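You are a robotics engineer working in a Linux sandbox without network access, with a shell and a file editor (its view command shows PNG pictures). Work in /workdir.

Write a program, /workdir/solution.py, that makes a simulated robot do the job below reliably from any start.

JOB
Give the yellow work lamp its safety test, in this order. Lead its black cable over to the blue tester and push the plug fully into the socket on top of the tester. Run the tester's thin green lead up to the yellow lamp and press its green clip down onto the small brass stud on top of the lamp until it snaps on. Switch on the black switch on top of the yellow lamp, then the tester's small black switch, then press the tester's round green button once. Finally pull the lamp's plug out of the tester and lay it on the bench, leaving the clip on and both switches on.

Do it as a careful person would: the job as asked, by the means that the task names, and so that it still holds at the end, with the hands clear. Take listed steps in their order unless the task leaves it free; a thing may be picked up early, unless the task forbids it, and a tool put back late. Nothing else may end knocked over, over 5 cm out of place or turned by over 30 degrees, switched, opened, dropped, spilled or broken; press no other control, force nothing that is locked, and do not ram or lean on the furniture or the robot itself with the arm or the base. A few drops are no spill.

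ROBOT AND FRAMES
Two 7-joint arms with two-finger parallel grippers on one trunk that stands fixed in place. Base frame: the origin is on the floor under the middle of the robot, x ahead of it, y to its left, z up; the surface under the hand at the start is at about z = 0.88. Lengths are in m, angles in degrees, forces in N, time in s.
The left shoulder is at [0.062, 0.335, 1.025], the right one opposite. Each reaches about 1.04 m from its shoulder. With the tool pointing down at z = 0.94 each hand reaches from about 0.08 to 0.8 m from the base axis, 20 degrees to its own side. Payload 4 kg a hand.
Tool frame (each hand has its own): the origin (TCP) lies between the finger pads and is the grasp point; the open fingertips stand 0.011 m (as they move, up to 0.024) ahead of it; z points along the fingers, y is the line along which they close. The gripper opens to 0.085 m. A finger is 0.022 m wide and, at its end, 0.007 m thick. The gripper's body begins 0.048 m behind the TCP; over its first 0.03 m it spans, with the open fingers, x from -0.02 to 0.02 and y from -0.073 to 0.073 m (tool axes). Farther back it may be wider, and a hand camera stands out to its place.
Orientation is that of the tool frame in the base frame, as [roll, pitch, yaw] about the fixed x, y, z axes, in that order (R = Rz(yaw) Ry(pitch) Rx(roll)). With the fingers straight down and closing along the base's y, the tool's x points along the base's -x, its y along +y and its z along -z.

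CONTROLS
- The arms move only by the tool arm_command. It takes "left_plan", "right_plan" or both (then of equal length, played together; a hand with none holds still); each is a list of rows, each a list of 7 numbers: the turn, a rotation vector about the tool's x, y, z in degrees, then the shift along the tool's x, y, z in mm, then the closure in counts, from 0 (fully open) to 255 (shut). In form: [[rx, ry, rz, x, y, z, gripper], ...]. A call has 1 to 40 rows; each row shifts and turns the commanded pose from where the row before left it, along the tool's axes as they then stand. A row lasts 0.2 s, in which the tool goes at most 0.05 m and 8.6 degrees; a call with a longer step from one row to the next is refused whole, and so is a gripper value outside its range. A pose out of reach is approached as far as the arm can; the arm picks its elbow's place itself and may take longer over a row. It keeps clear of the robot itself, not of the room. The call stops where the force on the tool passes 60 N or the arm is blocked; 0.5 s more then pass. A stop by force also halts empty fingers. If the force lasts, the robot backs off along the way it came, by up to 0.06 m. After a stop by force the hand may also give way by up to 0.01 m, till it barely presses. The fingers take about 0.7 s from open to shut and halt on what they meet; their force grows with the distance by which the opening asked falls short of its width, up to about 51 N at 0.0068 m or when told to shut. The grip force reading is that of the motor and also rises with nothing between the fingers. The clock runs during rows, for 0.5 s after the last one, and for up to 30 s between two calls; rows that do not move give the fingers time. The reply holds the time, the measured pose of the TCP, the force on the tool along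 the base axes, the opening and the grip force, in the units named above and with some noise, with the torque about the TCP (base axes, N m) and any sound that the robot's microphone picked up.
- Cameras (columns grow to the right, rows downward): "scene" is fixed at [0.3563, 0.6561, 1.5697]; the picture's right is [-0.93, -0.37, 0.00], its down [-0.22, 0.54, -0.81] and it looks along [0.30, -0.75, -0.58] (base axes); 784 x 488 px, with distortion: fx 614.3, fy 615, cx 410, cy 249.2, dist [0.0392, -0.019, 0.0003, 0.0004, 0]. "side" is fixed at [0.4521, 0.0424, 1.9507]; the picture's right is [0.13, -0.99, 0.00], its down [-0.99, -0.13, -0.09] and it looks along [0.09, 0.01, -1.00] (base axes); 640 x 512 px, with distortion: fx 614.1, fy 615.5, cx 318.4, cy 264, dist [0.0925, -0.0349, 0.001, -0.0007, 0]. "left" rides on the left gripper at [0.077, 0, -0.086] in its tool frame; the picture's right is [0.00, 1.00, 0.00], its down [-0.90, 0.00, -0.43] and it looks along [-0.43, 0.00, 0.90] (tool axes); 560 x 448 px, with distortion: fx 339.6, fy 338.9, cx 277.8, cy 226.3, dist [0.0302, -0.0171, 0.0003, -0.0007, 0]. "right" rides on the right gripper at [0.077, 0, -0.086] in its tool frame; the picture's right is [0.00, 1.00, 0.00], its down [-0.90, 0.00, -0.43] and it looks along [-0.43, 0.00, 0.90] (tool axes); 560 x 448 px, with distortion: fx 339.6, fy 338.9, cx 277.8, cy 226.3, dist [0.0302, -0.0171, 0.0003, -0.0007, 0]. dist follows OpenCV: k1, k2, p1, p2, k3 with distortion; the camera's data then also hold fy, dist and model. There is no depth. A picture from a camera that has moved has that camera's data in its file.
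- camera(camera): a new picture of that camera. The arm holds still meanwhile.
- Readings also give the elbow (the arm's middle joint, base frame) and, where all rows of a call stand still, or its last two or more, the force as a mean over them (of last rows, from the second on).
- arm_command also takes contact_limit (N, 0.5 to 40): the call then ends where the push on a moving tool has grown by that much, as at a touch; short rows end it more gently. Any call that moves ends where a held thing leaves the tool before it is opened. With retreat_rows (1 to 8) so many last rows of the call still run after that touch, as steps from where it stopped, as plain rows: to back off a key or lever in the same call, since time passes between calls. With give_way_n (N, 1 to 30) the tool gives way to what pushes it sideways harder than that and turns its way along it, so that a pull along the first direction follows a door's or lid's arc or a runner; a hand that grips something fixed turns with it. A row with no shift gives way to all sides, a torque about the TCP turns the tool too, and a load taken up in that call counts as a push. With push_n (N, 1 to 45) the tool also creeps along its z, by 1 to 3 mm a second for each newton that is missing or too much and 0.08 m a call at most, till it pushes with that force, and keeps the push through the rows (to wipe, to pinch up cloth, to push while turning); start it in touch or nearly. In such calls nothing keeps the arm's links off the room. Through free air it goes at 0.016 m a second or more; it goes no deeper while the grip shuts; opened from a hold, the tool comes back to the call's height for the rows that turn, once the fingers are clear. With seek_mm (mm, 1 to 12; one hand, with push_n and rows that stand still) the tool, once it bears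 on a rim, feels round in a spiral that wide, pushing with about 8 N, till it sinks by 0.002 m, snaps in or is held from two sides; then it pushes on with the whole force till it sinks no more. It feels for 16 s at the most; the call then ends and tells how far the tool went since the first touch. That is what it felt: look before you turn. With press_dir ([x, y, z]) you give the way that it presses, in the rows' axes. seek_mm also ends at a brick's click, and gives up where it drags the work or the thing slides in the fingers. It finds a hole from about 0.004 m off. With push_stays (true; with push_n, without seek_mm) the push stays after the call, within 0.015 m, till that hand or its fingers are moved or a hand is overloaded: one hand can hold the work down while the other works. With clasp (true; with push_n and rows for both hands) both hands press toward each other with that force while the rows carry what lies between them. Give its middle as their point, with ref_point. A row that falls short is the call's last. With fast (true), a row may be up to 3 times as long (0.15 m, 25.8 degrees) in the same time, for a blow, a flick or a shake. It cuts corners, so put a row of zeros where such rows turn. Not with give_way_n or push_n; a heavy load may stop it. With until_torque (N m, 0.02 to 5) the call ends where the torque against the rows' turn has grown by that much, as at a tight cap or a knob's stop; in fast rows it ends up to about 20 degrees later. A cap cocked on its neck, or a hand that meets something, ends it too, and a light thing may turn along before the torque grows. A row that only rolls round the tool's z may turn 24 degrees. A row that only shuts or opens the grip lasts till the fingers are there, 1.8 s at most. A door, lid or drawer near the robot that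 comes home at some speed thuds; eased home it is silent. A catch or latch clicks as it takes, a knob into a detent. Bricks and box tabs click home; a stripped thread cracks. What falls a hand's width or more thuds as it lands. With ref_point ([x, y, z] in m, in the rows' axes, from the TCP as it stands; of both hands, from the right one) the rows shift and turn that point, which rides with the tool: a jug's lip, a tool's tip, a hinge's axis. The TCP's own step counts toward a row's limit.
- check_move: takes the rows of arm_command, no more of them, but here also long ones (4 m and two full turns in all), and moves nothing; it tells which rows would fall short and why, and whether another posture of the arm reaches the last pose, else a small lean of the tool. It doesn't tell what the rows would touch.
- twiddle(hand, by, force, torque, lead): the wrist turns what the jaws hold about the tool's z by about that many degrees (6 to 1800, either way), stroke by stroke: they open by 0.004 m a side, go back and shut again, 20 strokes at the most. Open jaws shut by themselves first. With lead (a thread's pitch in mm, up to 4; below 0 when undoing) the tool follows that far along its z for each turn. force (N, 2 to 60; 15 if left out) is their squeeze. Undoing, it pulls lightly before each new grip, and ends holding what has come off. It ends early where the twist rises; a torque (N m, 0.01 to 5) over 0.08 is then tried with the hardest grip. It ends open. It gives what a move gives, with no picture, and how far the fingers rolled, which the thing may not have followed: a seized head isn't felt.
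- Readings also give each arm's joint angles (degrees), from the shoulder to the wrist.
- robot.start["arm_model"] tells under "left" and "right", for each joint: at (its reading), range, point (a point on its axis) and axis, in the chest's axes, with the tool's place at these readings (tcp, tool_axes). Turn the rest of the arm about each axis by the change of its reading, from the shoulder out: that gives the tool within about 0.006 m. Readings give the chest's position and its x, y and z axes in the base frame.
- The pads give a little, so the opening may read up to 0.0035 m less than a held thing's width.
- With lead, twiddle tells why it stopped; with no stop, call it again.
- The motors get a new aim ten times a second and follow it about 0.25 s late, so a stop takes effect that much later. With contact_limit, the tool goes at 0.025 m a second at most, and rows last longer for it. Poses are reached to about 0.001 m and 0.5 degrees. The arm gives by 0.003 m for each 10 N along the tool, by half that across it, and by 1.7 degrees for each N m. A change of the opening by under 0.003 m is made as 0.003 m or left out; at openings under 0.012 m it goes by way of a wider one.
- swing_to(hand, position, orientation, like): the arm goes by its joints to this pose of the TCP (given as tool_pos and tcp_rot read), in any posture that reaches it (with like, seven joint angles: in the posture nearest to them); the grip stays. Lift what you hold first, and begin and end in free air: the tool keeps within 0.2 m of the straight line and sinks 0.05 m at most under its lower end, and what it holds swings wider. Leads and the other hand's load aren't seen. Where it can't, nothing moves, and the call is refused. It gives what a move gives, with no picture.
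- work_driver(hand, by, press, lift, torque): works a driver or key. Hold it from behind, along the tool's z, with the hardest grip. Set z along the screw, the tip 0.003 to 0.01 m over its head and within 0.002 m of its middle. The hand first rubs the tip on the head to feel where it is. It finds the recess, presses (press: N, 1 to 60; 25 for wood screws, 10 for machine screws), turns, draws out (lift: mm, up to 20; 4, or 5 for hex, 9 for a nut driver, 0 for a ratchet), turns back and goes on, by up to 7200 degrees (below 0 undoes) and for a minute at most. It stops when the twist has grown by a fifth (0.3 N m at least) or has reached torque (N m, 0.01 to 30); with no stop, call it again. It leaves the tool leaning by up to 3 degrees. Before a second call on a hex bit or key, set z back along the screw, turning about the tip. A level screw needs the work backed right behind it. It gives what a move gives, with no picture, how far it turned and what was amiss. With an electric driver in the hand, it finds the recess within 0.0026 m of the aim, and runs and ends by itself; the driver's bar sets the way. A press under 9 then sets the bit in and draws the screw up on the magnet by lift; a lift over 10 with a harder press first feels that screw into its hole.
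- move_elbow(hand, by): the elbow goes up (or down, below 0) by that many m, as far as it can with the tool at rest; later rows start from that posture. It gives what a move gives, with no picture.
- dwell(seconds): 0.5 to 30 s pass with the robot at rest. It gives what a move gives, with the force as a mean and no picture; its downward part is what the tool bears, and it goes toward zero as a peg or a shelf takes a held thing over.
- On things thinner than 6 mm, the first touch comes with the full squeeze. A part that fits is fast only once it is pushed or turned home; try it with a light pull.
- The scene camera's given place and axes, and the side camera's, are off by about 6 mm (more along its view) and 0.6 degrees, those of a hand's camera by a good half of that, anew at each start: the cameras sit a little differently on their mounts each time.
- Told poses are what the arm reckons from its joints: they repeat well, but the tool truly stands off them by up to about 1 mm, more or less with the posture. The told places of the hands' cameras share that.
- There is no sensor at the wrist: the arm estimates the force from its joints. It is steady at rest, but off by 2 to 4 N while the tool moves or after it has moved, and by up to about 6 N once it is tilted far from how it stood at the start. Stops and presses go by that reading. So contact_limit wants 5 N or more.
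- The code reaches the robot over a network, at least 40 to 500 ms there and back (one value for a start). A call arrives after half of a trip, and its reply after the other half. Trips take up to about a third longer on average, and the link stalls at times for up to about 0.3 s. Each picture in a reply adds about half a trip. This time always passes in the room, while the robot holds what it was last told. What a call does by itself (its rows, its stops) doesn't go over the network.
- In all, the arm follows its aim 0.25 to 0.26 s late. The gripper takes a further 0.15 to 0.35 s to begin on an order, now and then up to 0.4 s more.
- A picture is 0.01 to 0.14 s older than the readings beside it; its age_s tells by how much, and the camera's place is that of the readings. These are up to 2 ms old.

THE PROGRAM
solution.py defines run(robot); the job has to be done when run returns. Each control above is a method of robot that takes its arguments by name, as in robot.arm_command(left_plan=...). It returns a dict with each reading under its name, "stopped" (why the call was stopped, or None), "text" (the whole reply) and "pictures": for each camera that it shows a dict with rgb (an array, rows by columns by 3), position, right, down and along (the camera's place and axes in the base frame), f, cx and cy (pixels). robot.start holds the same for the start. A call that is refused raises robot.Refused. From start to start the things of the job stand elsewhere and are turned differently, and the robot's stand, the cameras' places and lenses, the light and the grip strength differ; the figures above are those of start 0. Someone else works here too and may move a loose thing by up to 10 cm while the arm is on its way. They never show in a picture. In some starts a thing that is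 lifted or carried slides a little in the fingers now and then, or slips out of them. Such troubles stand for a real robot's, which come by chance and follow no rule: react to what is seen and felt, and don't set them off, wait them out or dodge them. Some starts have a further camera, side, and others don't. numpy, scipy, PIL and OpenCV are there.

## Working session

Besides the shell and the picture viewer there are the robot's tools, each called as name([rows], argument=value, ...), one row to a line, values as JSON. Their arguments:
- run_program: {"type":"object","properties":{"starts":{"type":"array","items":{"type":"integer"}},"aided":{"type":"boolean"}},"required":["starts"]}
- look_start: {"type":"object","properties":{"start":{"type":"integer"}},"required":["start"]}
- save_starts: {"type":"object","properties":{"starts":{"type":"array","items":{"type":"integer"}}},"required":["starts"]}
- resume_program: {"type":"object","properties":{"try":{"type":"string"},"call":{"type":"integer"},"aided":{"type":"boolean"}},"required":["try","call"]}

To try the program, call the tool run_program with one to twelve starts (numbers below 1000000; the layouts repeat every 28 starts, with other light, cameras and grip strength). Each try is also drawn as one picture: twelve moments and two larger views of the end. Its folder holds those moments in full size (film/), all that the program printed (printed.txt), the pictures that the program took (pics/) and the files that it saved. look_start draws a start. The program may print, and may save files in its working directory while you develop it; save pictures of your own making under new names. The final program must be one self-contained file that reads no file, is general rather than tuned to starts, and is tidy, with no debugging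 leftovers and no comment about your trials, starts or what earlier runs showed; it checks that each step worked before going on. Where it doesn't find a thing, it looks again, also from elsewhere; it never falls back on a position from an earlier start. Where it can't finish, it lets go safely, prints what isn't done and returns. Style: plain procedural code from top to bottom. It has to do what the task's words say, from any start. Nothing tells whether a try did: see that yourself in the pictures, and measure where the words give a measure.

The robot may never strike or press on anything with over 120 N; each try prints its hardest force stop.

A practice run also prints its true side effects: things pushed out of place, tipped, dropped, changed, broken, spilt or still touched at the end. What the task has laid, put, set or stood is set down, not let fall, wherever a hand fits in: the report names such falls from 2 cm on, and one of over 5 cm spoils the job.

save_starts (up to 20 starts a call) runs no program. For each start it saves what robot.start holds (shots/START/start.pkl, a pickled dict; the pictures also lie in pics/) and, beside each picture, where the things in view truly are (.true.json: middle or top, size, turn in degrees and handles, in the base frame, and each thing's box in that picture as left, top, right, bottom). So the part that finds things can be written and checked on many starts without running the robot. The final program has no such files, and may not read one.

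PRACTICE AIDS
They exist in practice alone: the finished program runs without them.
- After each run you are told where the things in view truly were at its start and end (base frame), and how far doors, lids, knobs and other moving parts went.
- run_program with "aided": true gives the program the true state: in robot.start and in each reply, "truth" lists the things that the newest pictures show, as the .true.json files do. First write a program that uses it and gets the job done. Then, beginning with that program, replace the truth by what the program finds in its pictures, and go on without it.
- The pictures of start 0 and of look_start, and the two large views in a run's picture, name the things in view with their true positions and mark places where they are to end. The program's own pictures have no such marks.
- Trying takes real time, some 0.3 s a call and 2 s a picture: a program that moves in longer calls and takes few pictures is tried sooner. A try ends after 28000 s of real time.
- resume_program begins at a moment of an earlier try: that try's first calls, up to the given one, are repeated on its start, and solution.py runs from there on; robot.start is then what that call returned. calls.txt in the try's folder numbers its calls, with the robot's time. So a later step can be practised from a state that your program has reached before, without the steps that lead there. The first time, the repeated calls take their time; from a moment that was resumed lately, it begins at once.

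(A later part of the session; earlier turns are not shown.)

run_program(starts=[123,127,128,131,132,115,117,118,119,120,121,122])

```text
start 123: the program ran to its end; ended at 322 s after 163 calls; force stops 0; side effects: none; picture: runs/035_start123/film.png
truly, at the start (base frame, m): yellow task lamp plug middle [0.918, -0.083, 0.902], turned -173.0 degrees; test outlet on top of the appliance tester middle [0.65, -0.245, 0.958], turned 90.0 degrees; yellow task lamp middle [0.882, 0.081, 0.967], turned 83.0 degrees; yellow task lamp switch middle [0.887, 0.08, 1.06], turned to -0.0 degrees (shut 0.0, open 60.0); appliance tester power switch middle [0.615, -0.085, 0.95], turned to -0.0 degrees (shut 0.0, open 60.0); appliance tester test button middle [0.62, -0.14, 0.944], slid to -0.0 (shut 0.0, open 0.004); voltage pen switch middle [0.467, -0.383, 0.908], turned to -0.0 degrees (shut 0.0, open 60.0); voltage pen middle [0.457, -0.435, 0.891], turned 170.0 degrees; red task lamp switch middle [0.695, 0.38, 1.06], turned to -0.0 degrees (shut 0.0, open 60.0); heat gun dial middle [0.555, -0.65, 1.095], turned to 0.0 degrees (shut 0.0, open 120.0); red task lamp middle [0.7, 0.38, 0.967], turned -90.0 degrees; earth test lead middle [0.509, -0.084, 0.883]; white flex offcut middle [0.432, -0.025, 0.883]; green earth clip middle [0.57, 0.07, 0.897], turned -90.0 degrees; electrician bench second drawer middle [0.576, -0.362, 0.762], slid to 0.0 (shut 0.0, open 0.34)
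truly, at the end (base frame, m): yellow task lamp plug middle [0.859, -0.127, 0.9], turned -125.0 degrees; test outlet on top of the appliance tester middle [0.65, -0.245, 0.958], turned 90.0 degrees; yellow task lamp middle [0.884, 0.081, 0.967], turned 96.0 degrees; yellow task lamp switch middle [0.879, 0.08, 1.06], turned to 59.9 degrees (shut 0.0, open 60.0); appliance tester power switch middle [0.625, -0.085, 0.95], turned to 60.0 degrees (shut 0.0, open 60.0); appliance tester test button middle [0.62, -0.14, 0.944], slid to -0.0 (shut 0.0, open 0.004); red task lamp switch middle [0.695, 0.38, 1.06], turned to -0.0 degrees (shut 0.0, open 60.0); voltage pen switch middle [0.467, -0.383, 0.908], turned to -0.0 degrees (shut 0.0, open 60.0); heat gun dial middle [0.555, -0.65, 1.095], turned to 0.0 degrees (shut 0.0, open 120.0); voltage pen middle [0.457, -0.435, 0.891], turned 170.0 degrees; red task lamp middle [0.7, 0.38, 0.967], turned -90.0 degrees; ceiling rose middle [0.81, 0.36, 1.467], turned -89.0 degrees; cross screwdriver middle [0.803, -0.3, 1.465], turned -92.0 degrees; ceiling rose middle [0.81, 0.26, 1.467], turned -89.0 degrees
truly, parts that move: yellow task lamp switch turns from 0 (shut) to 60 (open) degrees: -0 at the start, -0 to 59.9 on the way, 59.9 at the end; appliance tester power switch turns from 0 (shut) to 60 (open) degrees: -0 at the start, -0 to 60 on the way, 60 at the end; appliance tester test button slides from 0 (shut) to 4 (open) mm: -0 at the start, -0 to 3.4 on the way, -0 at the end; voltage pen switch turns from 0 (shut) to 60 (open) degrees: -0 at the start, -0 to -0 on the way, -0 at the end; red task lamp switch turns from 0 (shut) to 60 (open) degrees: -0 at the start, -0 to -0 on the way, -0 at the end; heat gun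 dial turns from 0 (shut) to 120 (open) degrees: 0 at the start, 0 to 0 on the way, 0 at the end; electrician bench second drawer slides from 0 (shut) to 340 (open) mm: 0 at the start, 0 to 0 on the way, 0 at the end; electrician bench first drawer slides from 0 (shut) to 340 (open) mm: 0 at the start, 0 to 0 on the way, 0 at the end
Done: find the tester and the lamp
Done: plug the lamp into the tester
Done: snap the clip onto the stud
Done: switch the lamp on
Done: switch the tester on
Done: press the test button
Done: unplug the lamp and lay the plug on the bench
Done: see that the clip and both switches are still on

start 127: the program ran to its end; ended at 366 s after 186 calls; force stops 0; side effects: none; picture: runs/035_start127/film.png
truly, at the start (base frame, m): yellow task lamp plug middle [0.796, 0.187, 0.902], turned -40.0 degrees; test outlet on top of the appliance tester middle [0.6, -0.245, 0.958], turned 90.0 degrees; yellow task lamp middle [0.718, 0.075, 0.967], turned 167.0 degrees; yellow task lamp switch middle [0.719, 0.08, 1.06], turned to -0.0 degrees (shut 0.0, open 60.0); appliance tester power switch middle [0.565, -0.085, 0.95], turned to -0.0 degrees (shut 0.0, open 60.0); appliance tester test button middle [0.57, -0.14, 0.944], slid to -0.0 (shut 0.0, open 0.004); voltage pen switch middle [0.417, -0.383, 0.908], turned to -0.0 degrees (shut 0.0, open 60.0); voltage pen middle [0.407, -0.435, 0.891], turned 170.0 degrees; earth test lead middle [0.459, -0.084, 0.883]; white flex offcut middle [0.382, -0.025, 0.883]; electrician bench second drawer middle [0.526, -0.362, 0.762], slid to 0.0 (shut 0.0, open 0.34); green earth clip middle [0.52, 0.07, 0.897], turned -90.0 degrees; red task lamp switch middle [0.645,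 0.38, 1.06], turned to -0.0 degrees (shut 0.0, open 60.0)
truly, at the end (base frame, m): yellow task lamp plug middle [0.806, -0.069, 0.9], turned -163.0 degrees; test outlet on top of the appliance tester middle [0.6, -0.245, 0.958], turned 90.0 degrees; yellow task lamp middle [0.713, 0.044, 0.967], turned -168.0 degrees; yellow task lamp switch middle [0.714, 0.039, 1.06], turned to 60.0 degrees (shut 0.0, open 60.0); appliance tester power switch middle [0.575, -0.085, 0.95], turned to 60.0 degrees (shut 0.0, open 60.0); appliance tester test button middle [0.57, -0.14, 0.944], slid to -0.0 (shut 0.0, open 0.004); red task lamp switch middle [0.645, 0.38, 1.06], turned to -0.0 degrees (shut 0.0, open 60.0); voltage pen switch middle [0.417, -0.383, 0.908], turned to -0.0 degrees (shut 0.0, open 60.0); red task lamp middle [0.65, 0.38, 0.967], turned -90.0 degrees; voltage pen middle [0.407, -0.435, 0.891], turned 170.0 degrees; ceiling rose middle [0.76, 0.36, 1.467], turned -89.0 degrees; cross screwdriver middle [0.753, -0.3, 1.465], turned -92.0 degrees; ceiling rose middle [0.76, 0.26, 1.467], turned -89.0 degrees; ceiling rose middle [0.76, 0.16, 1.467], turned -88.0 degrees
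truly, parts that move: yellow task lamp switch turns from 0 (shut) to 60 (open) degrees: -0 at the start, -0 to 60 on the way, 60 at the end; appliance tester power switch turns from 0 (shut) to 60 (open) degrees: -0 at the start, -0 to 60 on the way, 60 at the end; appliance tester test button slides from 0 (shut) to 4 (open) mm: -0 at the start, -0 to 2.5 on the way, -0 at the end; voltage pen switch turns from 0 (shut) to 60 (open) degrees: -0 at the start, -0 to -0 on the way, -0 at the end; electrician bench second drawer slides from 0 (shut) to 340 (open) mm: 0 at the start, 0 to 0 on the way, 0 at the end; red task lamp switch turns from 0 (shut) to 60 (open) degrees: -0 at the start, -0 to -0 on the way, -0 at the end; electrician bench first drawer slides from 0 (shut) to 340 (open) mm: 0 at the start, 0 to 0 on the way, 0 at the end
Done: find the tester and the lamp
Done: plug the lamp into the tester
Done: snap the clip onto the stud
Done: switch the lamp on
Done: switch the tester on
Done: press the test button
Done: unplug the lamp and lay the plug on the bench
Done: see that the clip and both switches are still on

start 128: the program ran to its end; ended at 290 s after 134 calls; force stops 0; side effects: none; picture: runs/035_start128/film.png
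truly, at the start (base frame, m): yellow task lamp plug middle [0.748, 0.105, 0.902], turned 11.0 degrees; test outlet on top of the appliance tester middle [0.65, -0.195, 0.958], turned 90.0 degrees; yellow task lamp middle [0.867, 0.073, 0.967], turned 110.0 degrees; yellow task lamp switch middle [0.872, 0.075, 1.06], turned to -0.0 degrees (shut 0.0, open 60.0); appliance tester power switch middle [0.615, -0.035, 0.95], turned to -0.0 degrees (shut 0.0, open 60.0); appliance tester test button middle [0.62, -0.09, 0.944], slid to -0.0 (shut 0.0, open 0.004); voltage pen switch middle [0.467, -0.333, 0.908], turned to -0.0 degrees (shut 0.0, open 60.0); voltage pen middle [0.457, -0.385, 0.891], turned 170.0 degrees; heat gun dial middle [0.555, -0.6, 1.095], turned to 0.0 degrees (shut 0.0, open 120.0); red task lamp switch middle [0.695, 0.43, 1.06], turned to -0.0 degrees (shut 0.0, open 60.0); green earth clip middle [0.57, 0.12, 0.897], turned -90.0 degrees; red task lamp middle [0.7, 0.43, 0.967], turned -90.0 degrees; white flex offcut middle [0.432, 0.025, 0.883]; earth test lead middle [0.509, -0.034, 0.883]; electrician bench second drawer middle [0.576, -0.312, 0.762], slid to 0.0 (shut 0.0, open 0.34); electrician bench first drawer middle [0.576, 0.209, 0.762], slid to 0.0 (shut 0.0, open 0.34)
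truly, at the end (base frame, m): yellow task lamp plug middle [0.826, -0.081, 0.906], turned 105.0 degrees; test outlet on top of the appliance tester middle [0.65, -0.195, 0.958], turned 90.0 degrees; yellow task lamp middle [0.868, 0.074, 0.967], turned 123.0 degrees; yellow task lamp switch middle [0.864, 0.071, 1.06], turned to 60.0 degrees (shut 0.0, open 60.0); appliance tester power switch middle [0.625, -0.035, 0.95], turned to 60.0 degrees (shut 0.0, open 60.0); appliance tester test button middle [0.62, -0.09, 0.944], slid to -0.0 (shut 0.0, open 0.004); heat gun dial middle [0.555, -0.6, 1.095], turned to 0.0 degrees (shut 0.0, open 120.0); red task lamp switch middle [0.695, 0.43, 1.06], turned to -0.0 degrees (shut 0.0, open 60.0); voltage pen switch middle [0.467, -0.333, 0.908], turned to -0.0 degrees (shut 0.0, open 60.0); voltage pen middle [0.457, -0.385, 0.891], turned 170.0 degrees; red task lamp middle [0.7, 0.43, 0.967], turned -90.0 degrees; ceiling rose middle [0.81, 0.31, 1.467], turned -89.0 degrees; ceiling rose middle [0.81, 0.41, 1.467], turned -89.0 degrees; cross screwdriver middle [0.803, -0.25, 1.465], turned -92.0 degrees
truly, parts that move: yellow task lamp switch turns from 0 (shut) to 60 (open) degrees: -0 at the start, -0 to 60 on the way, 60 at the end; appliance tester power switch turns from 0 (shut) to 60 (open) degrees: -0 at the start, -0 to 60 on the way, 60 at the end; appliance tester test button slides from 0 (shut) to 4 (open) mm: -0 at the start, -0 to 2.8 on the way, -0 at the end; voltage pen switch turns from 0 (shut) to 60 (open) degrees: -0 at the start, -0 to -0 on the way, -0 at the end; heat gun dial turns from 0 (shut) to 120 (open) degrees: 0 at the start, 0 to 0 on the way, 0 at the end; red task lamp switch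 turns from 0 (shut) to 60 (open) degrees: -0 at the start, -0 to -0 on the way, -0 at the end; electrician bench second drawer slides from 0 (shut) to 340 (open) mm: 0 at the start, 0 to 0 on the way, 0 at the end; electrician bench first drawer slides from 0 (shut) to 340 (open) mm: 0 at the start, 0 to 0 on the way, 0 at the end
Done: find the tester and the lamp
Done: plug the lamp into the tester
Done: snap the clip onto the stud
Done: switch the lamp on
Done: switch the tester on
Done: press the test button
Done: unplug the lamp and lay the plug on the bench
Done: see that the clip and both switches are still on

start 131: the program ran to its end; ended at 1052 s after 399 calls; force stops 1, the hardest at 80 N; side effects: none; picture: runs/035_start131/film.png
truly, at the start (base frame, m): yellow task lamp plug middle [0.792, 0.241, 0.902], turned 73.0 degrees; test outlet on top of the appliance tester middle [0.55, -0.195, 0.958], turned 90.0 degrees; yellow task lamp middle [0.746, 0.103, 0.967], turned -162.0 degrees; yellow task lamp switch middle [0.744, 0.108, 1.06], turned to -0.0 degrees (shut 0.0, open 60.0); appliance tester power switch middle [0.515, -0.035, 0.95], turned to -0.0 degrees (shut 0.0, open 60.0); appliance tester test button middle [0.52, -0.09, 0.944], slid to -0.0 (shut 0.0, open 0.004); voltage pen switch middle [0.367, -0.333, 0.908], turned to -0.0 degrees (shut 0.0, open 60.0); voltage pen middle [0.357, -0.385, 0.891], turned 170.0 degrees; heat gun dial middle [0.455, -0.6, 1.095], turned to 0.0 degrees (shut 0.0, open 120.0); electrician bench second drawer middle [0.476, -0.312, 0.762], slid to 0.0 (shut 0.0, open 0.34); earth test lead middle [0.409, -0.034, 0.883]; heat gun lead middle [0.712, -0.528, 1.041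]; white flex offcut middle [0.332, 0.025, 0.883]
truly, at the end (base frame, m): yellow task lamp plug middle [0.538, 0.049, 0.91], turned -73.0 degrees; test outlet on top of the appliance tester middle [0.55, -0.195, 0.958], turned 90.0 degrees; yellow task lamp middle [0.714, 0.064, 0.967], turned -139.0 degrees; yellow task lamp switch middle [0.71, 0.067, 1.06], turned to -0.0 degrees (shut 0.0, open 60.0); appliance tester power switch middle [0.515, -0.035, 0.95], turned to -0.0 degrees (shut 0.0, open 60.0); appliance tester test button middle [0.52, -0.09, 0.944], slid to -0.0 (shut 0.0, open 0.004); red task lamp switch middle [0.595, 0.43, 1.06], turned to -0.0 degrees (shut 0.0, open 60.0); heat gun dial middle [0.455, -0.6, 1.095], turned to 0.0 degrees (shut 0.0, open 120.0); ceiling rose middle [0.71, 0.31, 1.467], turned -89.0 degrees; ceiling rose middle [0.71, 0.41, 1.467], turned -89.0 degrees; box of cable clips middle [0.697, -0.442, 1.472], turned -92.0 degrees; red task lamp middle [0.6, 0.43, 0.967], turned -90.0 degrees; cross screwdriver middle [0.703, -0.25, 1.465], turned -92.0 degrees; voltage pen switch middle [0.367, -0.333, 0.908], turned to -0.0 degrees (shut 0.0, open 60.0); ceiling rose middle [0.71, 0.21, 1.467], turned -88.0 degrees; voltage pen middle [0.357, -0.385, 0.891], turned 170.0 degrees
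truly, parts that move: yellow task lamp switch turns from 0 (shut) to 60 (open) degrees: -0 at the start, -0 to -0 on the way, -0 at the end; appliance tester power switch turns from 0 (shut) to 60 (open) degrees: -0 at the start, -0 to -0 on the way, -0 at the end; appliance tester test button slides from 0 (shut) to 4 (open) mm: -0 at the start, -0 to -0 on the way, -0 at the end; voltage pen switch turns from 0 (shut) to 60 (open) degrees: -0 at the start, -0 to -0 on the way, -0 at the end; heat gun dial turns from 0 (shut) to 120 (open) degrees: 0 at the start, 0 to 0 on the way, 0 at the end; electrician bench second drawer slides from 0 (shut) to 340 (open) mm: 0 at the start, 0 to 0 on the way, 0 at the end; red task lamp switch turns from 0 (shut) to 60 (open) degrees: -0 at the start, -0 to -0 on the way, -0 at the end; electrician bench first drawer slides from 0 (shut) to 340 (open) mm: 0 at the start, 0 to 0 on the way, 0 at the end
Done: find the tester and the lamp
Not done: plug the lamp into the tester
Not done: snap the clip onto the stud
Not done: switch the lamp on
Not done: switch the tester on
Not done: press the test button
Not done: unplug the lamp and lay the plug on the bench
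Not done: see that the clip and both switches are still on

start 132: the program ran to its end; ended at 500 s after 245 calls; force stops 1, the hardest at 71 N; side effects: none; picture: runs/035_start132/film.png
truly, at the start (base frame, m): yellow task lamp plug middle [0.742, 0.139, 0.898], turned -145.0 degrees; test outlet on top of the appliance tester middle [0.55, -0.245, 0.958], turned 90.0 degrees; yellow task lamp middle [0.765, 0.007, 0.967], turned -55.0 degrees; yellow task lamp switch middle [0.761, 0.004, 1.06], turned to -0.0 degrees (shut 0.0, open 60.0); appliance tester power switch middle [0.515, -0.085, 0.95], turned to -0.0 degrees (shut 0.0, open 60.0); appliance tester test button middle [0.52, -0.14, 0.944], slid to -0.0 (shut 0.0, open 0.004); red task lamp switch middle [0.595, 0.38, 1.06], turned to -0.0 degrees (shut 0.0, open 60.0); red task lamp middle [0.6, 0.38, 0.967], turned -90.0 degrees; green earth clip middle [0.47, 0.07, 0.897], turned -90.0 degrees; earth test lead middle [0.409, -0.084, 0.883]; electrician bench first drawer middle [0.476, 0.16, 0.762], slid to 0.0 (shut 0.0, open 0.34); voltage pen switch middle [0.367, -0.382, 0.908], turned to -0.0 degrees (shut 0.0, open 60.0); white flex offcut middle [0.332, -0.025, 0.883]; cross screwdriver middle [0.703, -0.3, 1.465], turned -92.0 degrees; yellow task lamp lead middle [0.695, 0.136, 0.92]; hank of earth sleeving middle [0.717, -0.095, 1.461], turned -90.0 degrees
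truly, at the end (base frame, m): yellow task lamp plug middle [0.703, -0.137, 0.907], turned 74.0 degrees; test outlet on top of the appliance tester middle [0.55, -0.245, 0.958], turned 90.0 degrees; yellow task lamp middle [0.765, 0.007, 0.967], turned -55.0 degrees; yellow task lamp switch middle [0.769, 0.01, 1.06], turned to 60.0 degrees (shut 0.0, open 60.0); appliance tester power switch middle [0.525, -0.085, 0.95], turned to 60.0 degrees (shut 0.0, open 60.0); appliance tester test button middle [0.52, -0.14, 0.944], slid to -0.0 (shut 0.0, open 0.004); red task lamp switch middle [0.595, 0.38, 1.06], turned to -0.0 degrees (shut 0.0, open 60.0); heat gun dial middle [0.456, -0.65, 1.095], turned to 0.0 degrees (shut 0.0, open 120.0); ceiling rose middle [0.71, 0.36, 1.467], turned -89.0 degrees; cross screwdriver middle [0.703, -0.3, 1.465], turned -92.0 degrees; red task lamp middle [0.6, 0.38, 0.967], turned -90.0 degrees; ceiling rose middle [0.71, 0.26, 1.467], turned -89.0 degrees; voltage pen switch middle [0.367, -0.382, 0.908], turned to -0.0 degrees (shut 0.0, open 60.0); box of cable clips middle [0.697, -0.491, 1.472], turned -92.0 degrees; voltage pen middle [0.358, -0.435, 0.891], turned 170.0 degrees; ceiling rose middle [0.71, 0.16, 1.467], turned -88.0 degrees
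truly, parts that move: yellow task lamp switch turns from 0 (shut) to 60 (open) degrees: -0 at the start, -0 to 60 on the way, 60 at the end; appliance tester power switch turns from 0 (shut) to 60 (open) degrees: -0 at the start, -0 to 60 on the way, 60 at the end; appliance tester test button slides from 0 (shut) to 4 (open) mm: -0 at the start, -0 to 3 on the way, -0 at the end; red task lamp switch turns from 0 (shut) to 60 (open) degrees: -0 at the start, -0 to -0 on the way, -0 at the end; electrician bench first drawer slides from 0 (shut) to 340 (open) mm: 0 at the start, 0 to 0 on the way, 0 at the end; voltage pen switch turns from 0 (shut) to 60 (open) degrees: -0 at the start, -0 to -0 on the way, -0 at the end; heat gun dial turns from 0 (shut) to 120 (open) degrees: 0 at the start, 0 to 0 on the way, 0 at the end; electrician bench second drawer slides from 0 (shut) to 340 (open) mm: 0 at the start, 0 to 0 on the way, 0 at the end
Done: find the tester and the lamp
Done: plug the lamp into the tester
Done: snap the clip onto the stud
Done: switch the lamp on
Done: switch the tester on
Done: press the test button
Done: unplug the lamp and lay the plug on the bench
Done: see that the clip and both switches are still on

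start 115: the program ran to its end; ended at 580 s after 284 calls; force stops 0; side effects: none; picture: runs/035_start115/film.png
truly, at the start (base frame, m): yellow task lamp plug middle [0.685, 0.065, 0.902], turned -36.0 degrees; test outlet on top of the appliance tester middle [0.55, -0.195, 0.958], turned 90.0 degrees; yellow task lamp middle [0.598, 0.276, 0.967], turned 106.0 degrees; yellow task lamp switch middle [0.603, 0.277, 1.06], turned to -0.0 degrees (shut 0.0, open 60.0); appliance tester power switch middle [0.515, -0.035, 0.95], turned to -0.0 degrees (shut 0.0, open 60.0); appliance tester test button middle [0.52, -0.09, 0.944], slid to -0.0 (shut 0.0, open 0.004); voltage pen switch middle [0.367, -0.333, 0.908], turned to -0.0 degrees (shut 0.0, open 60.0); voltage pen middle [0.357, -0.385, 0.891], turned 170.0 degrees; electrician bench second drawer middle [0.476, -0.312, 0.762], slid to 0.0 (shut 0.0, open 0.34); earth test lead middle [0.407, -0.034, 0.883]; heat gun lead middle [0.712, -0.528, 1.041]; green earth clip middle [0.459, 0.117, 0.897], turned -94.0 degrees; ceiling rose middle [0.71, 0.21, 1.467], turned -88.0 degrees; red task lamp switch middle [0.595, 0.43, 1.06], turned to -0.0 degrees (shut 0.0, open 60.0); white flex offcut middle [0.332, 0.025, 0.883]; yellow task lamp lead middle [0.543, 0.048, 0.926]
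truly, at the end (base frame, m): yellow task lamp plug middle [0.712, -0.086, 0.903], turned 105.0 degrees; test outlet on top of the appliance tester middle [0.55, -0.195, 0.958], turned 90.0 degrees; yellow task lamp middle [0.597, 0.277, 0.967], turned 107.0 degrees; yellow task lamp switch middle [0.592, 0.275, 1.06], turned to 60.0 degrees (shut 0.0, open 60.0); appliance tester power switch middle [0.525, -0.035, 0.95], turned to 60.0 degrees (shut 0.0, open 60.0); appliance tester test button middle [0.52, -0.09, 0.944], slid to -0.0 (shut 0.0, open 0.004); green earth clip middle [0.585, 0.315, 1.071], turned -50.0 degrees; red task lamp switch middle [0.595, 0.43, 1.06], turned to -0.0 degrees (shut 0.0, open 60.0); heat gun dial middle [0.455, -0.6, 1.095], turned to 0.0 degrees (shut 0.0, open 120.0); ceiling rose middle [0.71, 0.31, 1.467], turned -89.0 degrees; red task lamp middle [0.6, 0.43, 0.967], turned -90.0 degrees; cross screwdriver middle [0.703, -0.25, 1.465], turned -92.0 degrees; voltage pen switch middle [0.367, -0.333, 0.908], turned to -0.0 degrees (shut 0.0, open 60.0); ceiling rose middle [0.71, 0.21, 1.467], turned -88.0 degrees; voltage pen middle [0.357, -0.385, 0.891], turned 170.0 degrees; heat gun lead middle [0.712, -0.528, 1.041]
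truly, parts that move: yellow task lamp switch turns from 0 (shut) to 60 (open) degrees: -0 at the start, -0 to 60 on the way, 60 at the end; appliance tester power switch turns from 0 (shut) to 60 (open) degrees: -0 at the start, -0 to 60 on the way, 60 at the end; appliance tester test button slides from 0 (shut) to 4 (open) mm: -0 at the start, -0 to 3.1 on the way, -0 at the end; voltage pen switch turns from 0 (shut) to 60 (open) degrees: -0 at the start, -0 to -0 on the way, -0 at the end; electrician bench second drawer slides from 0 (shut) to 340 (open) mm: 0 at the start, 0 to 0 on the way, 0 at the end; red task lamp switch turns from 0 (shut) to 60 (open) degrees: -0 at the start, -0 to -0 on the way, -0 at the end; electrician bench first drawer slides from 0 (shut) to 340 (open) mm: 0 at the start, 0 to 0 on the way, 0 at the end; heat gun dial turns from 0 (shut) to 120 (open) degrees: 0 at the start, 0 to 0 on the way, 0 at the end
Done: find the tester and the lamp
Done: plug the lamp into the tester
Done: snap the clip onto the stud
Done: switch the lamp on
Done: switch the tester on
Done: press the test button
Done: unplug the lamp and lay the plug on the bench
Done: see that the clip and both switches are still on

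start 117: the program ran to its end; ended at 270 s after 134 calls; force stops 0; side effects: none; picture: runs/035_start117/film.png
truly, at the start (base frame, m): yellow task lamp plug middle [0.786, -0.051, 0.902], turned -103.0 degrees; test outlet on top of the appliance tester middle [0.55, -0.245, 0.958], turned 90.0 degrees; yellow task lamp middle [0.434, 0.33, 0.967], turned -139.0 degrees; yellow task lamp switch middle [0.431, 0.334, 1.06], turned to -0.0 degrees (shut 0.0, open 60.0); appliance tester power switch middle [0.515, -0.085, 0.95], turned to -0.0 degrees (shut 0.0, open 60.0); appliance tester test button middle [0.52, -0.14, 0.944], slid to -0.0 (shut 0.0, open 0.004); voltage pen switch middle [0.367, -0.383, 0.908], turned to -0.0 degrees (shut 0.0, open 60.0); voltage pen middle [0.357, -0.435, 0.891], turned 170.0 degrees; earth test lead middle [0.409, -0.084, 0.883]; electrician bench second drawer middle [0.476, -0.362, 0.762], slid to 0.0 (shut 0.0, open 0.34); white flex offcut middle [0.332, -0.025, 0.883]; red task lamp switch middle [0.595, 0.38, 1.06], turned to -0.0 degrees (shut 0.0, open 60.0); ceiling rose middle [0.71, 0.16, 1.467], turned -88.0 degrees; green earth clip middle [0.47, 0.07, 0.897], turned -90.0 degrees; heat gun lead middle [0.712, -0.578, 1.041]; ceiling rose middle [0.71, 0.26, 1.467], turned -89.0 degrees
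truly, at the end (base frame, m): yellow task lamp plug middle [0.717, -0.145, 0.902], turned -111.0 degrees; test outlet on top of the appliance tester middle [0.55, -0.245, 0.958], turned 90.0 degrees; yellow task lamp middle [0.434, 0.33, 0.967], turned -139.0 degrees; yellow task lamp switch middle [0.437, 0.327, 1.06], turned to 60.0 degrees (shut 0.0, open 60.0); appliance tester power switch middle [0.525, -0.085, 0.95], turned to 60.0 degrees (shut 0.0, open 60.0); appliance tester test button middle [0.52, -0.14, 0.944], slid to -0.0 (shut 0.0, open 0.004); green earth clip middle [0.404, 0.304, 1.071], turned -30.0 degrees; red task lamp switch middle [0.595, 0.38, 1.06], turned to -0.0 degrees (shut 0.0, open 60.0); ceiling rose middle [0.71, 0.36, 1.467], turned -89.0 degrees; cross screwdriver middle [0.703, -0.3, 1.465], turned -92.0 degrees; red task lamp middle [0.6, 0.38, 0.967], turned -90.0 degrees; ceiling rose middle [0.71, 0.26, 1.467], turned -89.0 degrees; voltage pen switch middle [0.367, -0.383, 0.908], turned to -0.0 degrees (shut 0.0, open 60.0); box of cable clips middle [0.697, -0.492, 1.472], turned -92.0 degrees; voltage pen middle [0.357, -0.435, 0.891], turned 170.0 degrees; ceiling rose middle [0.71, 0.16, 1.467], turned -88.0 degrees
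truly, parts that move: yellow task lamp switch turns from 0 (shut) to 60 (open) degrees: -0 at the start, -0 to 60 on the way, 60 at the end; appliance tester power switch turns from 0 (shut) to 60 (open) degrees: -0 at the start, -0 to 60 on the way, 60 at the end; appliance tester test button slides from 0 (shut) to 4 (open) mm: -0 at the start, -0 to 3.6 on the way, -0 at the end; voltage pen switch turns from 0 (shut) to 60 (open) degrees: -0 at the start, -0 to -0 on the way, -0 at the end; electrician bench second drawer slides from 0 (shut) to 340 (open) mm: 0 at the start, 0 to 0 on the way, 0 at the end; red task lamp switch turns from 0 (shut) to 60 (open) degrees: -0 at the start, -0 to -0 on the way, -0 at the end; electrician bench first drawer slides from 0 (shut) to 340 (open) mm: 0 at the start, 0 to 0 on the way, 0 at the end
Done: find the tester and the lamp
Done: plug the lamp into the tester
Done: snap the clip onto the stud
Done: switch the lamp on
Done: switch the tester on
Done: press the test button
Done: unplug the lamp and lay the plug on the bench
Done: see that the clip and both switches are still on

start 118: the program ran to its end; ended at 267 s after 140 calls; force stops 0; side effects: none; picture: runs/035_start118/film.png
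truly, at the start (base frame, m): yellow task lamp plug middle [0.901, 0.158, 0.901], turned -162.0 degrees; test outlet on top of the appliance tester middle [0.65, -0.195, 0.958], turned 90.0 degrees; yellow task lamp middle [0.494, 0.356, 0.967], turned -163.0 degrees; yellow task lamp switch middle [0.493, 0.361, 1.06], turned to -0.0 degrees (shut 0.0, open 60.0); appliance tester power switch middle [0.615, -0.035, 0.95], turned to -0.0 degrees (shut 0.0, open 60.0); appliance tester test button middle [0.62, -0.09, 0.944], slid to -0.0 (shut 0.0, open 0.004); voltage pen switch middle [0.467, -0.333, 0.908], turned to -0.0 degrees (shut 0.0, open 60.0); voltage pen middle [0.457, -0.385, 0.891], turned 170.0 degrees; earth test lead middle [0.509, -0.034, 0.883]; electrician bench second drawer middle [0.576, -0.312, 0.762], slid to 0.0 (shut 0.0, open 0.34); white flex offcut middle [0.432, 0.025, 0.883]
truly, at the end (base frame, m): yellow task lamp plug middle [0.844, -0.084, 0.901], turned 148.0 degrees; test outlet on top of the appliance tester middle [0.65, -0.195, 0.958], turned 90.0 degrees; yellow task lamp middle [0.494, 0.356, 0.967], turned -163.0 degrees; yellow task lamp switch middle [0.495, 0.351, 1.06], turned to 60.0 degrees (shut 0.0, open 60.0); appliance tester power switch middle [0.625, -0.035, 0.95], turned to 60.0 degrees (shut 0.0, open 60.0); appliance tester test button middle [0.62, -0.09, 0.944], slid to -0.0 (shut 0.0, open 0.004); green earth clip middle [0.456, 0.344, 1.071], turned -30.0 degrees; heat gun dial middle [0.555, -0.6, 1.095], turned to 0.0 degrees (shut 0.0, open 120.0); red task lamp switch middle [0.695, 0.43, 1.06], turned to -0.0 degrees (shut 0.0, open 60.0); voltage pen switch middle [0.467, -0.333, 0.908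], turned to -0.0 degrees (shut 0.0, open 60.0); voltage pen middle [0.457, -0.385, 0.891], turned 170.0 degrees; red task lamp middle [0.7, 0.43, 0.967], turned -90.0 degrees; earth test lead middle [0.426, 0.155, 0.895]; ceiling rose middle [0.81, 0.41, 1.467], turned -89.0 degrees; ceiling rose middle [0.81, 0.31, 1.467], turned -89.0 degrees; cross screwdriver middle [0.803, -0.25, 1.465], turned -92.0 degrees
truly, parts that move: yellow task lamp switch turns from 0 (shut) to 60 (open) degrees: -0 at the start, -0 to 60 on the way, 60 at the end; appliance tester power switch turns from 0 (shut) to 60 (open) degrees: -0 at the start, -0 to 60 on the way, 60 at the end; appliance tester test button slides from 0 (shut) to 4 (open) mm: -0 at the start, -0 to 3 on the way, -0 at the end; voltage pen switch turns from 0 (shut) to 60 (open) degrees: -0 at the start, -0 to -0 on the way, -0 at the end; electrician bench second drawer slides from 0 (shut) to 340 (open) mm: 0 at the start, 0 to 0 on the way, 0 at the end; red task lamp switch turns from 0 (shut) to 60 (open) degrees: -0 at the start, -0 to -0 on the way, -0 at the end; heat gun dial turns from 0 (shut) to 120 (open) degrees: 0 at the start, 0 to 0 on the way, 0 at the end; electrician bench first drawer slides from 0 (shut) to 340 (open) mm: 0 at the start, 0 to 0 on the way, 0 at the end
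Done: find the tester and the lamp
Done: plug the lamp into the tester
Done: snap the clip onto the stud
Done: switch the lamp on
Done: switch the tester on
Done: press the test button
Done: unplug the lamp and lay the plug on the bench
Done: see that the clip and both switches are still on

start 119: the program ran to its end; ended at 353 s after 167 calls; force stops 0; side effects: none; picture: runs/035_start119/film.png
truly, at the start (base frame, m): yellow task lamp plug middle [0.822, 0.161, 0.902], turned -116.0 degrees; test outlet on top of the appliance tester middle [0.55, -0.195, 0.958], turned 90.0 degrees; yellow task lamp middle [0.55, 0.272, 0.967], turned 169.0 degrees; yellow task lamp switch middle [0.551, 0.277, 1.06], turned to -0.0 degrees (shut 0.0, open 60.0); appliance tester power switch middle [0.515, -0.035, 0.95], turned to -0.0 degrees (shut 0.0, open 60.0); appliance tester test button middle [0.52, -0.09, 0.944], slid to -0.0 (shut 0.0, open 0.004); voltage pen switch middle [0.367, -0.333, 0.908], turned to -0.0 degrees (shut 0.0, open 60.0); voltage pen middle [0.357, -0.385, 0.891], turned 170.0 degrees; electrician bench second drawer middle [0.476, -0.312, 0.762], slid to 0.0 (shut 0.0, open 0.34); earth test lead middle [0.409, -0.034, 0.883]; heat gun lead middle [0.712, -0.528, 1.041]; red task lamp switch middle [0.595, 0.43, 1.06], turned to -0.0 degrees (shut 0.0, open 60.0); green earth clip middle [0.47, 0.12, 0.897], turned -90.0 degrees; ceiling rose middle [0.71, 0.21, 1.467], turned -88.0 degrees; white flex offcut middle [0.332, 0.025, 0.883]; ceiling rose middle [0.71, 0.31, 1.467], turned -89.0 degrees
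truly, at the end (base frame, m): yellow task lamp plug middle [0.739, 0.072, 0.898], turned 85.0 degrees; test outlet on top of the appliance tester middle [0.55, -0.195, 0.958], turned 90.0 degrees; yellow task lamp middle [0.55, 0.272, 0.967], turned 169.0 degrees; yellow task lamp switch middle [0.549, 0.267, 1.06], turned to 59.8 degrees (shut 0.0, open 60.0); appliance tester power switch middle [0.525, -0.035, 0.95], turned to 60.0 degrees (shut 0.0, open 60.0); appliance tester test button middle [0.52, -0.09, 0.944], slid to -0.0 (shut 0.0, open 0.004); green earth clip middle [0.511, 0.28, 1.071], turned -50.0 degrees; red task lamp switch middle [0.595, 0.43, 1.06], turned to -0.0 degrees (shut 0.0, open 60.0); heat gun dial middle [0.455, -0.6, 1.095], turned to 0.0 degrees (shut 0.0, open 120.0); ceiling rose middle [0.71, 0.31, 1.467], turned -89.0 degrees; red task lamp middle [0.6, 0.43, 0.967], turned -90.0 degrees; cross screwdriver middle [0.703, -0.25, 1.465], turned -92.0 degrees; voltage pen switch middle [0.367, -0.333, 0.908], turned to -0.0 degrees (shut 0.0, open 60.0); ceiling rose middle [0.71, 0.21, 1.467], turned -88.0 degrees; voltage pen middle [0.357, -0.385, 0.891], turned 170.0 degrees; heat gun lead middle [0.712, -0.528, 1.041]
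truly, parts that move: yellow task lamp switch turns from 0 (shut) to 60 (open) degrees: -0 at the start, -0 to 59.8 on the way, 59.8 at the end; appliance tester power switch turns from 0 (shut) to 60 (open) degrees: -0 at the start, -0 to 60 on the way, 60 at the end; appliance tester test button slides from 0 (shut) to 4 (open) mm: -0 at the start, -0 to 3.3 on the way, -0 at the end; voltage pen switch turns from 0 (shut) to 60 (open) degrees: -0 at the start, -0 to -0 on the way, -0 at the end; electrician bench second drawer slides from 0 (shut) to 340 (open) mm: 0 at the start, 0 to 0 on the way, 0 at the end; red task lamp switch turns from 0 (shut) to 60 (open) degrees: -0 at the start, -0 to -0 on the way, -0 at the end; heat gun dial turns from 0 (shut) to 120 (open) degrees: 0 at the start, 0 to 0 on the way, 0 at the end; electrician bench first drawer slides from 0 (shut) to 340 (open) mm: 0 at the start, 0 to 0 on the way, 0 at the end
Done: find the tester and the lamp
Done: plug the lamp into the tester
Done: snap the clip onto the stud
Done: switch the lamp on
Done: switch the tester on
Done: press the test button
Done: unplug the lamp and lay the plug on the bench
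Done: see that the clip and both switches are still on

start 120: the program ran to its end; ended at 260 s after 137 calls; force stops 0; side effects: none; picture: runs/035_start120/film.png
truly, at the start (base frame, m): yellow task lamp plug middle [0.879, 0.124, 0.902], turned 178.0 degrees; test outlet on top of the appliance tester middle [0.65, -0.195, 0.958], turned 90.0 degrees; yellow task lamp middle [0.539, 0.28, 0.967], turned 72.0 degrees; yellow task lamp switch middle [0.544, 0.278, 1.06], turned to -0.0 degrees (shut 0.0, open 60.0); appliance tester power switch middle [0.615, -0.035, 0.95], turned to -0.0 degrees (shut 0.0, open 60.0); appliance tester test button middle [0.62, -0.09, 0.944], slid to -0.0 (shut 0.0, open 0.004); voltage pen switch middle [0.467, -0.333, 0.908], turned to -0.0 degrees (shut 0.0, open 60.0); voltage pen middle [0.457, -0.385, 0.891], turned 170.0 degrees; heat gun dial middle [0.555, -0.6, 1.095], turned to 0.0 degrees (shut 0.0, open 120.0); earth test lead middle [0.509, -0.034, 0.883]; electrician bench second drawer middle [0.576, -0.312, 0.762], slid to 0.0 (shut 0.0, open 0.34); white flex offcut middle [0.432, 0.025, 0.883]; green earth clip middle [0.57, 0.12, 0.897], turned -90.0 degrees
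truly, at the end (base frame, m): yellow task lamp plug middle [0.853, -0.087, 0.902], turned 122.0 degrees; test outlet on top of the appliance tester middle [0.65, -0.195, 0.958], turned 90.0 degrees; yellow task lamp middle [0.55, 0.245, 0.967], turned 34.0 degrees; yellow task lamp switch middle [0.547, 0.249, 1.06], turned to 60.0 degrees (shut 0.0, open 60.0); appliance tester power switch middle [0.625, -0.035, 0.95], turned to 60.0 degrees (shut 0.0, open 60.0); appliance tester test button middle [0.62, -0.09, 0.944], slid to -0.0 (shut 0.0, open 0.004); green earth clip middle [0.583, 0.268, 1.071], turned -6.0 degrees; heat gun dial middle [0.555, -0.6, 1.095], turned to 0.0 degrees (shut 0.0, open 120.0); red task lamp switch middle [0.695, 0.43, 1.06], turned to -0.0 degrees (shut 0.0, open 60.0); voltage pen switch middle [0.467, -0.333, 0.908], turned to -0.0 degrees (shut 0.0, open 60.0); voltage pen middle [0.457, -0.385, 0.891], turned 170.0 degrees; earth test lead middle [0.461, 0.138, 0.924]; red task lamp middle [0.7, 0.43, 0.967], turned -90.0 degrees; box of cable clips middle [0.797, -0.442, 1.472], turned -92.0 degrees; ceiling rose middle [0.81, 0.31, 1.467], turned -89.0 degrees; cross screwdriver middle [0.803, -0.25, 1.465], turned -92.0 degrees
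truly, parts that move: yellow task lamp switch turns from 0 (shut) to 60 (open) degrees: -0 at the start, -0 to 60 on the way, 60 at the end; appliance tester power switch turns from 0 (shut) to 60 (open) degrees: -0 at the start, -0 to 60 on the way, 60 at the end; appliance tester test button slides from 0 (shut) to 4 (open) mm: -0 at the start, -0 to 3.5 on the way, -0 at the end; voltage pen switch turns from 0 (shut) to 60 (open) degrees: -0 at the start, -0 to -0 on the way, -0 at the end; heat gun dial turns from 0 (shut) to 120 (open) degrees: 0 at the start, 0 to 0 on the way, 0 at the end; electrician bench second drawer slides from 0 (shut) to 340 (open) mm: 0 at the start, 0 to 0 on the way, 0 at the end; red task lamp switch turns from 0 (shut) to 60 (open) degrees: -0 at the start, -0 to -0 on the way, -0 at the end; electrician bench first drawer slides from 0 (shut) to 340 (open) mm: 0 at the start, 0 to 0 on the way, 0 at the end
Done: find the tester and the lamp
Done: plug the lamp into the tester
Done: snap the clip onto the stud
Done: switch the lamp on
Done: switch the tester on
Done: press the test button
Done: unplug the lamp and lay the plug on the bench
Done: see that the clip and both switches are still on

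start 121: the program ran to its end; ended at 287 s after 132 calls; force stops 0; side effects: none; picture: runs/035_start121/film.png
truly, at the start (base frame, m): yellow task lamp plug middle [0.708, 0.065, 0.9], turned 81.0 degrees; test outlet on top of the appliance tester middle [0.65, -0.195, 0.958], turned 90.0 degrees; yellow task lamp middle [0.503, 0.35, 0.967], turned 1.0 degrees; yellow task lamp switch middle [0.503, 0.345, 1.06], turned to -0.0 degrees (shut 0.0, open 60.0); appliance tester power switch middle [0.615, -0.035, 0.95], turned to -0.0 degrees (shut 0.0, open 60.0); appliance tester test button middle [0.62, -0.09, 0.944], slid to -0.0 (shut 0.0, open 0.004); voltage pen switch middle [0.467, -0.333, 0.908], turned to -0.0 degrees (shut 0.0, open 60.0); voltage pen middle [0.457, -0.385, 0.891], turned 170.0 degrees; heat gun dial middle [0.555, -0.6, 1.095], turned to 0.0 degrees (shut 0.0, open 120.0); earth test lead middle [0.509, -0.034, 0.883]; electrician bench second drawer middle [0.576, -0.312, 0.762], slid to 0.0 (shut 0.0, open 0.34); white flex offcut middle [0.432, 0.025, 0.883]
truly, at the end (base frame, m): yellow task lamp plug middle [0.856, -0.08, 0.9], turned 118.0 degrees; test outlet on top of the appliance tester middle [0.65, -0.195, 0.958], turned 90.0 degrees; yellow task lamp middle [0.512, 0.316, 0.967], turned -23.0 degrees; yellow task lamp switch middle [0.514, 0.321, 1.06], turned to 60.0 degrees (shut 0.0, open 60.0); appliance tester power switch middle [0.625, -0.035, 0.95], turned to 60.0 degrees (shut 0.0, open 60.0); appliance tester test button middle [0.62, -0.09, 0.944], slid to -0.0 (shut 0.0, open 0.004); green earth clip middle [0.549, 0.301, 1.071], turned -33.0 degrees; heat gun dial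 middle [0.555, -0.6, 1.095], turned to 0.0 degrees (shut 0.0, open 120.0); red task lamp switch middle [0.695, 0.43, 1.06], turned to -0.0 degrees (shut 0.0, open 60.0); voltage pen switch middle [0.467, -0.333, 0.908], turned to -0.0 degrees (shut 0.0, open 60.0); voltage pen middle [0.457, -0.385, 0.891], turned 170.0 degrees; red task lamp middle [0.7, 0.43, 0.967], turned -90.0 degrees; earth test lead middle [0.45, 0.144, 0.907]; ceiling rose middle [0.81, 0.31, 1.467], turned -89.0 degrees; cross screwdriver middle [0.803, -0.25, 1.465], turned -92.0 degrees
truly, parts that move: yellow task lamp switch turns from 0 (shut) to 60 (open) degrees: -0 at the start, -0 to 60 on the way, 60 at the end; appliance tester power switch turns from 0 (shut) to 60 (open) degrees: -0 at the start, -0 to 60 on the way, 60 at the end; appliance tester test button slides from 0 (shut) to 4 (open) mm: -0 at the start, -0 to 3.4 on the way, -0 at the end; voltage pen switch turns from 0 (shut) to 60 (open) degrees: -0 at the start, -0 to -0 on the way, -0 at the end; heat gun dial turns from 0 (shut) to 120 (open) degrees: 0 at the start, 0 to 0 on the way, 0 at the end; electrician bench second drawer slides from 0 (shut) to 340 (open) mm: 0 at the start, 0 to 0 on the way, 0 at the end; red task lamp switch turns from 0 (shut) to 60 (open) degrees: -0 at the start, -0 to -0 on the way, -0 at the end; electrician bench first drawer slides from 0 (shut) to 340 (open) mm: 0 at the start, 0 to 0 on the way, 0 at the end
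Done: find the tester and the lamp
Done: plug the lamp into the tester
Done: snap the clip onto the stud
Done: switch the lamp on
Done: switch the tester on
Done: press the test button
Done: unplug the lamp and lay the plug on the bench
Done: see that the clip and both switches are still on

start 122: the program ran to its end; ended at 281 s after 133 calls; force stops 0; side effects: none; picture: runs/035_start122/film.png
truly, at the start (base frame, m): yellow task lamp plug middle [0.792, -0.186, 0.9], turned -58.0 degrees; test outlet on top of the appliance tester middle [0.6, -0.245, 0.958], turned 90.0 degrees; yellow task lamp middle [0.555, 0.208, 0.967], turned 13.0 degrees; yellow task lamp switch middle [0.556, 0.203, 1.06], turned to -0.0 degrees (shut 0.0, open 60.0); appliance tester power switch middle [0.565, -0.085, 0.95], turned to -0.0 degrees (shut 0.0, open 60.0); appliance tester test button middle [0.57, -0.14, 0.944], slid to -0.0 (shut 0.0, open 0.004); voltage pen switch middle [0.417, -0.383, 0.908], turned to -0.0 degrees (shut 0.0, open 60.0); voltage pen middle [0.407, -0.435, 0.891], turned 170.0 degrees; earth test lead middle [0.459, -0.084, 0.883]; white flex offcut middle [0.382, -0.025, 0.883]; electrician bench second drawer middle [0.526, -0.362, 0.762], slid to 0.0 (shut 0.0, open 0.34); red task lamp switch middle [0.645, 0.38, 1.06], turned to -0.0 degrees (shut 0.0, open 60.0); green earth clip middle [0.52, 0.07, 0.897], turned -90.0 degrees
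truly, at the end (base frame, m): yellow task lamp plug middle [0.822, -0.036, 0.905], turned 129.0 degrees; test outlet on top of the appliance tester middle [0.6, -0.245, 0.958], turned 90.0 degrees; yellow task lamp middle [0.555, 0.208, 0.967], turned 13.0 degrees; yellow task lamp switch middle [0.554, 0.213, 1.06], turned to 60.0 degrees (shut 0.0, open 60.0); appliance tester power switch middle [0.575, -0.085, 0.95], turned to 60.0 degrees (shut 0.0, open 60.0); appliance tester test button middle [0.57, -0.14, 0.944], slid to -0.0 (shut 0.0, open 0.004); green earth clip middle [0.594, 0.217, 1.071], turned -12.0 degrees; red task lamp switch middle [0.645, 0.38, 1.06], turned to -0.0 degrees (shut 0.0, open 60.0); voltage pen switch middle [0.417, -0.383, 0.908], turned to -0.0 degrees (shut 0.0, open 60.0); red task lamp middle [0.65, 0.38, 0.967], turned -90.0 degrees; voltage pen middle [0.407, -0.435, 0.891], turned 170.0 degrees; cross screwdriver middle [0.753, -0.3, 1.465], turned -92.0 degrees; ceiling rose middle [0.76, 0.16, 1.467], turned -88.0 degrees
truly, parts that move: yellow task lamp switch turns from 0 (shut) to 60 (open) degrees: -0 at the start, -0 to 60 on the way, 60 at the end; appliance tester power switch turns from 0 (shut) to 60 (open) degrees: -0 at the start, -0 to 60 on the way, 60 at the end; appliance tester test button slides from 0 (shut) to 4 (open) mm: -0 at the start, -0 to 2.8 on the way, -0 at the end; voltage pen switch turns from 0 (shut) to 60 (open) degrees: -0 at the start, -0 to -0 on the way, -0 at the end; electrician bench second drawer slides from 0 (shut) to 340 (open) mm: 0 at the start, 0 to 0 on the way, 0 at the end; red task lamp switch turns from 0 (shut) to 60 (open) degrees: -0 at the start, -0 to -0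 on the way, -0 at the end; electrician bench first drawer slides from 0 (shut) to 340 (open) mm: 0 at the start, 0 to 0 on the way, 0 at the end
Done: find the tester and the lamp
Done: plug the lamp into the tester
Done: snap the clip onto the stud
Done: switch the lamp on
Done: switch the tester on
Done: press the test button
Done: unplug the lamp and lay the plug on the bench
Done: see that the clip and both switches are still on
```

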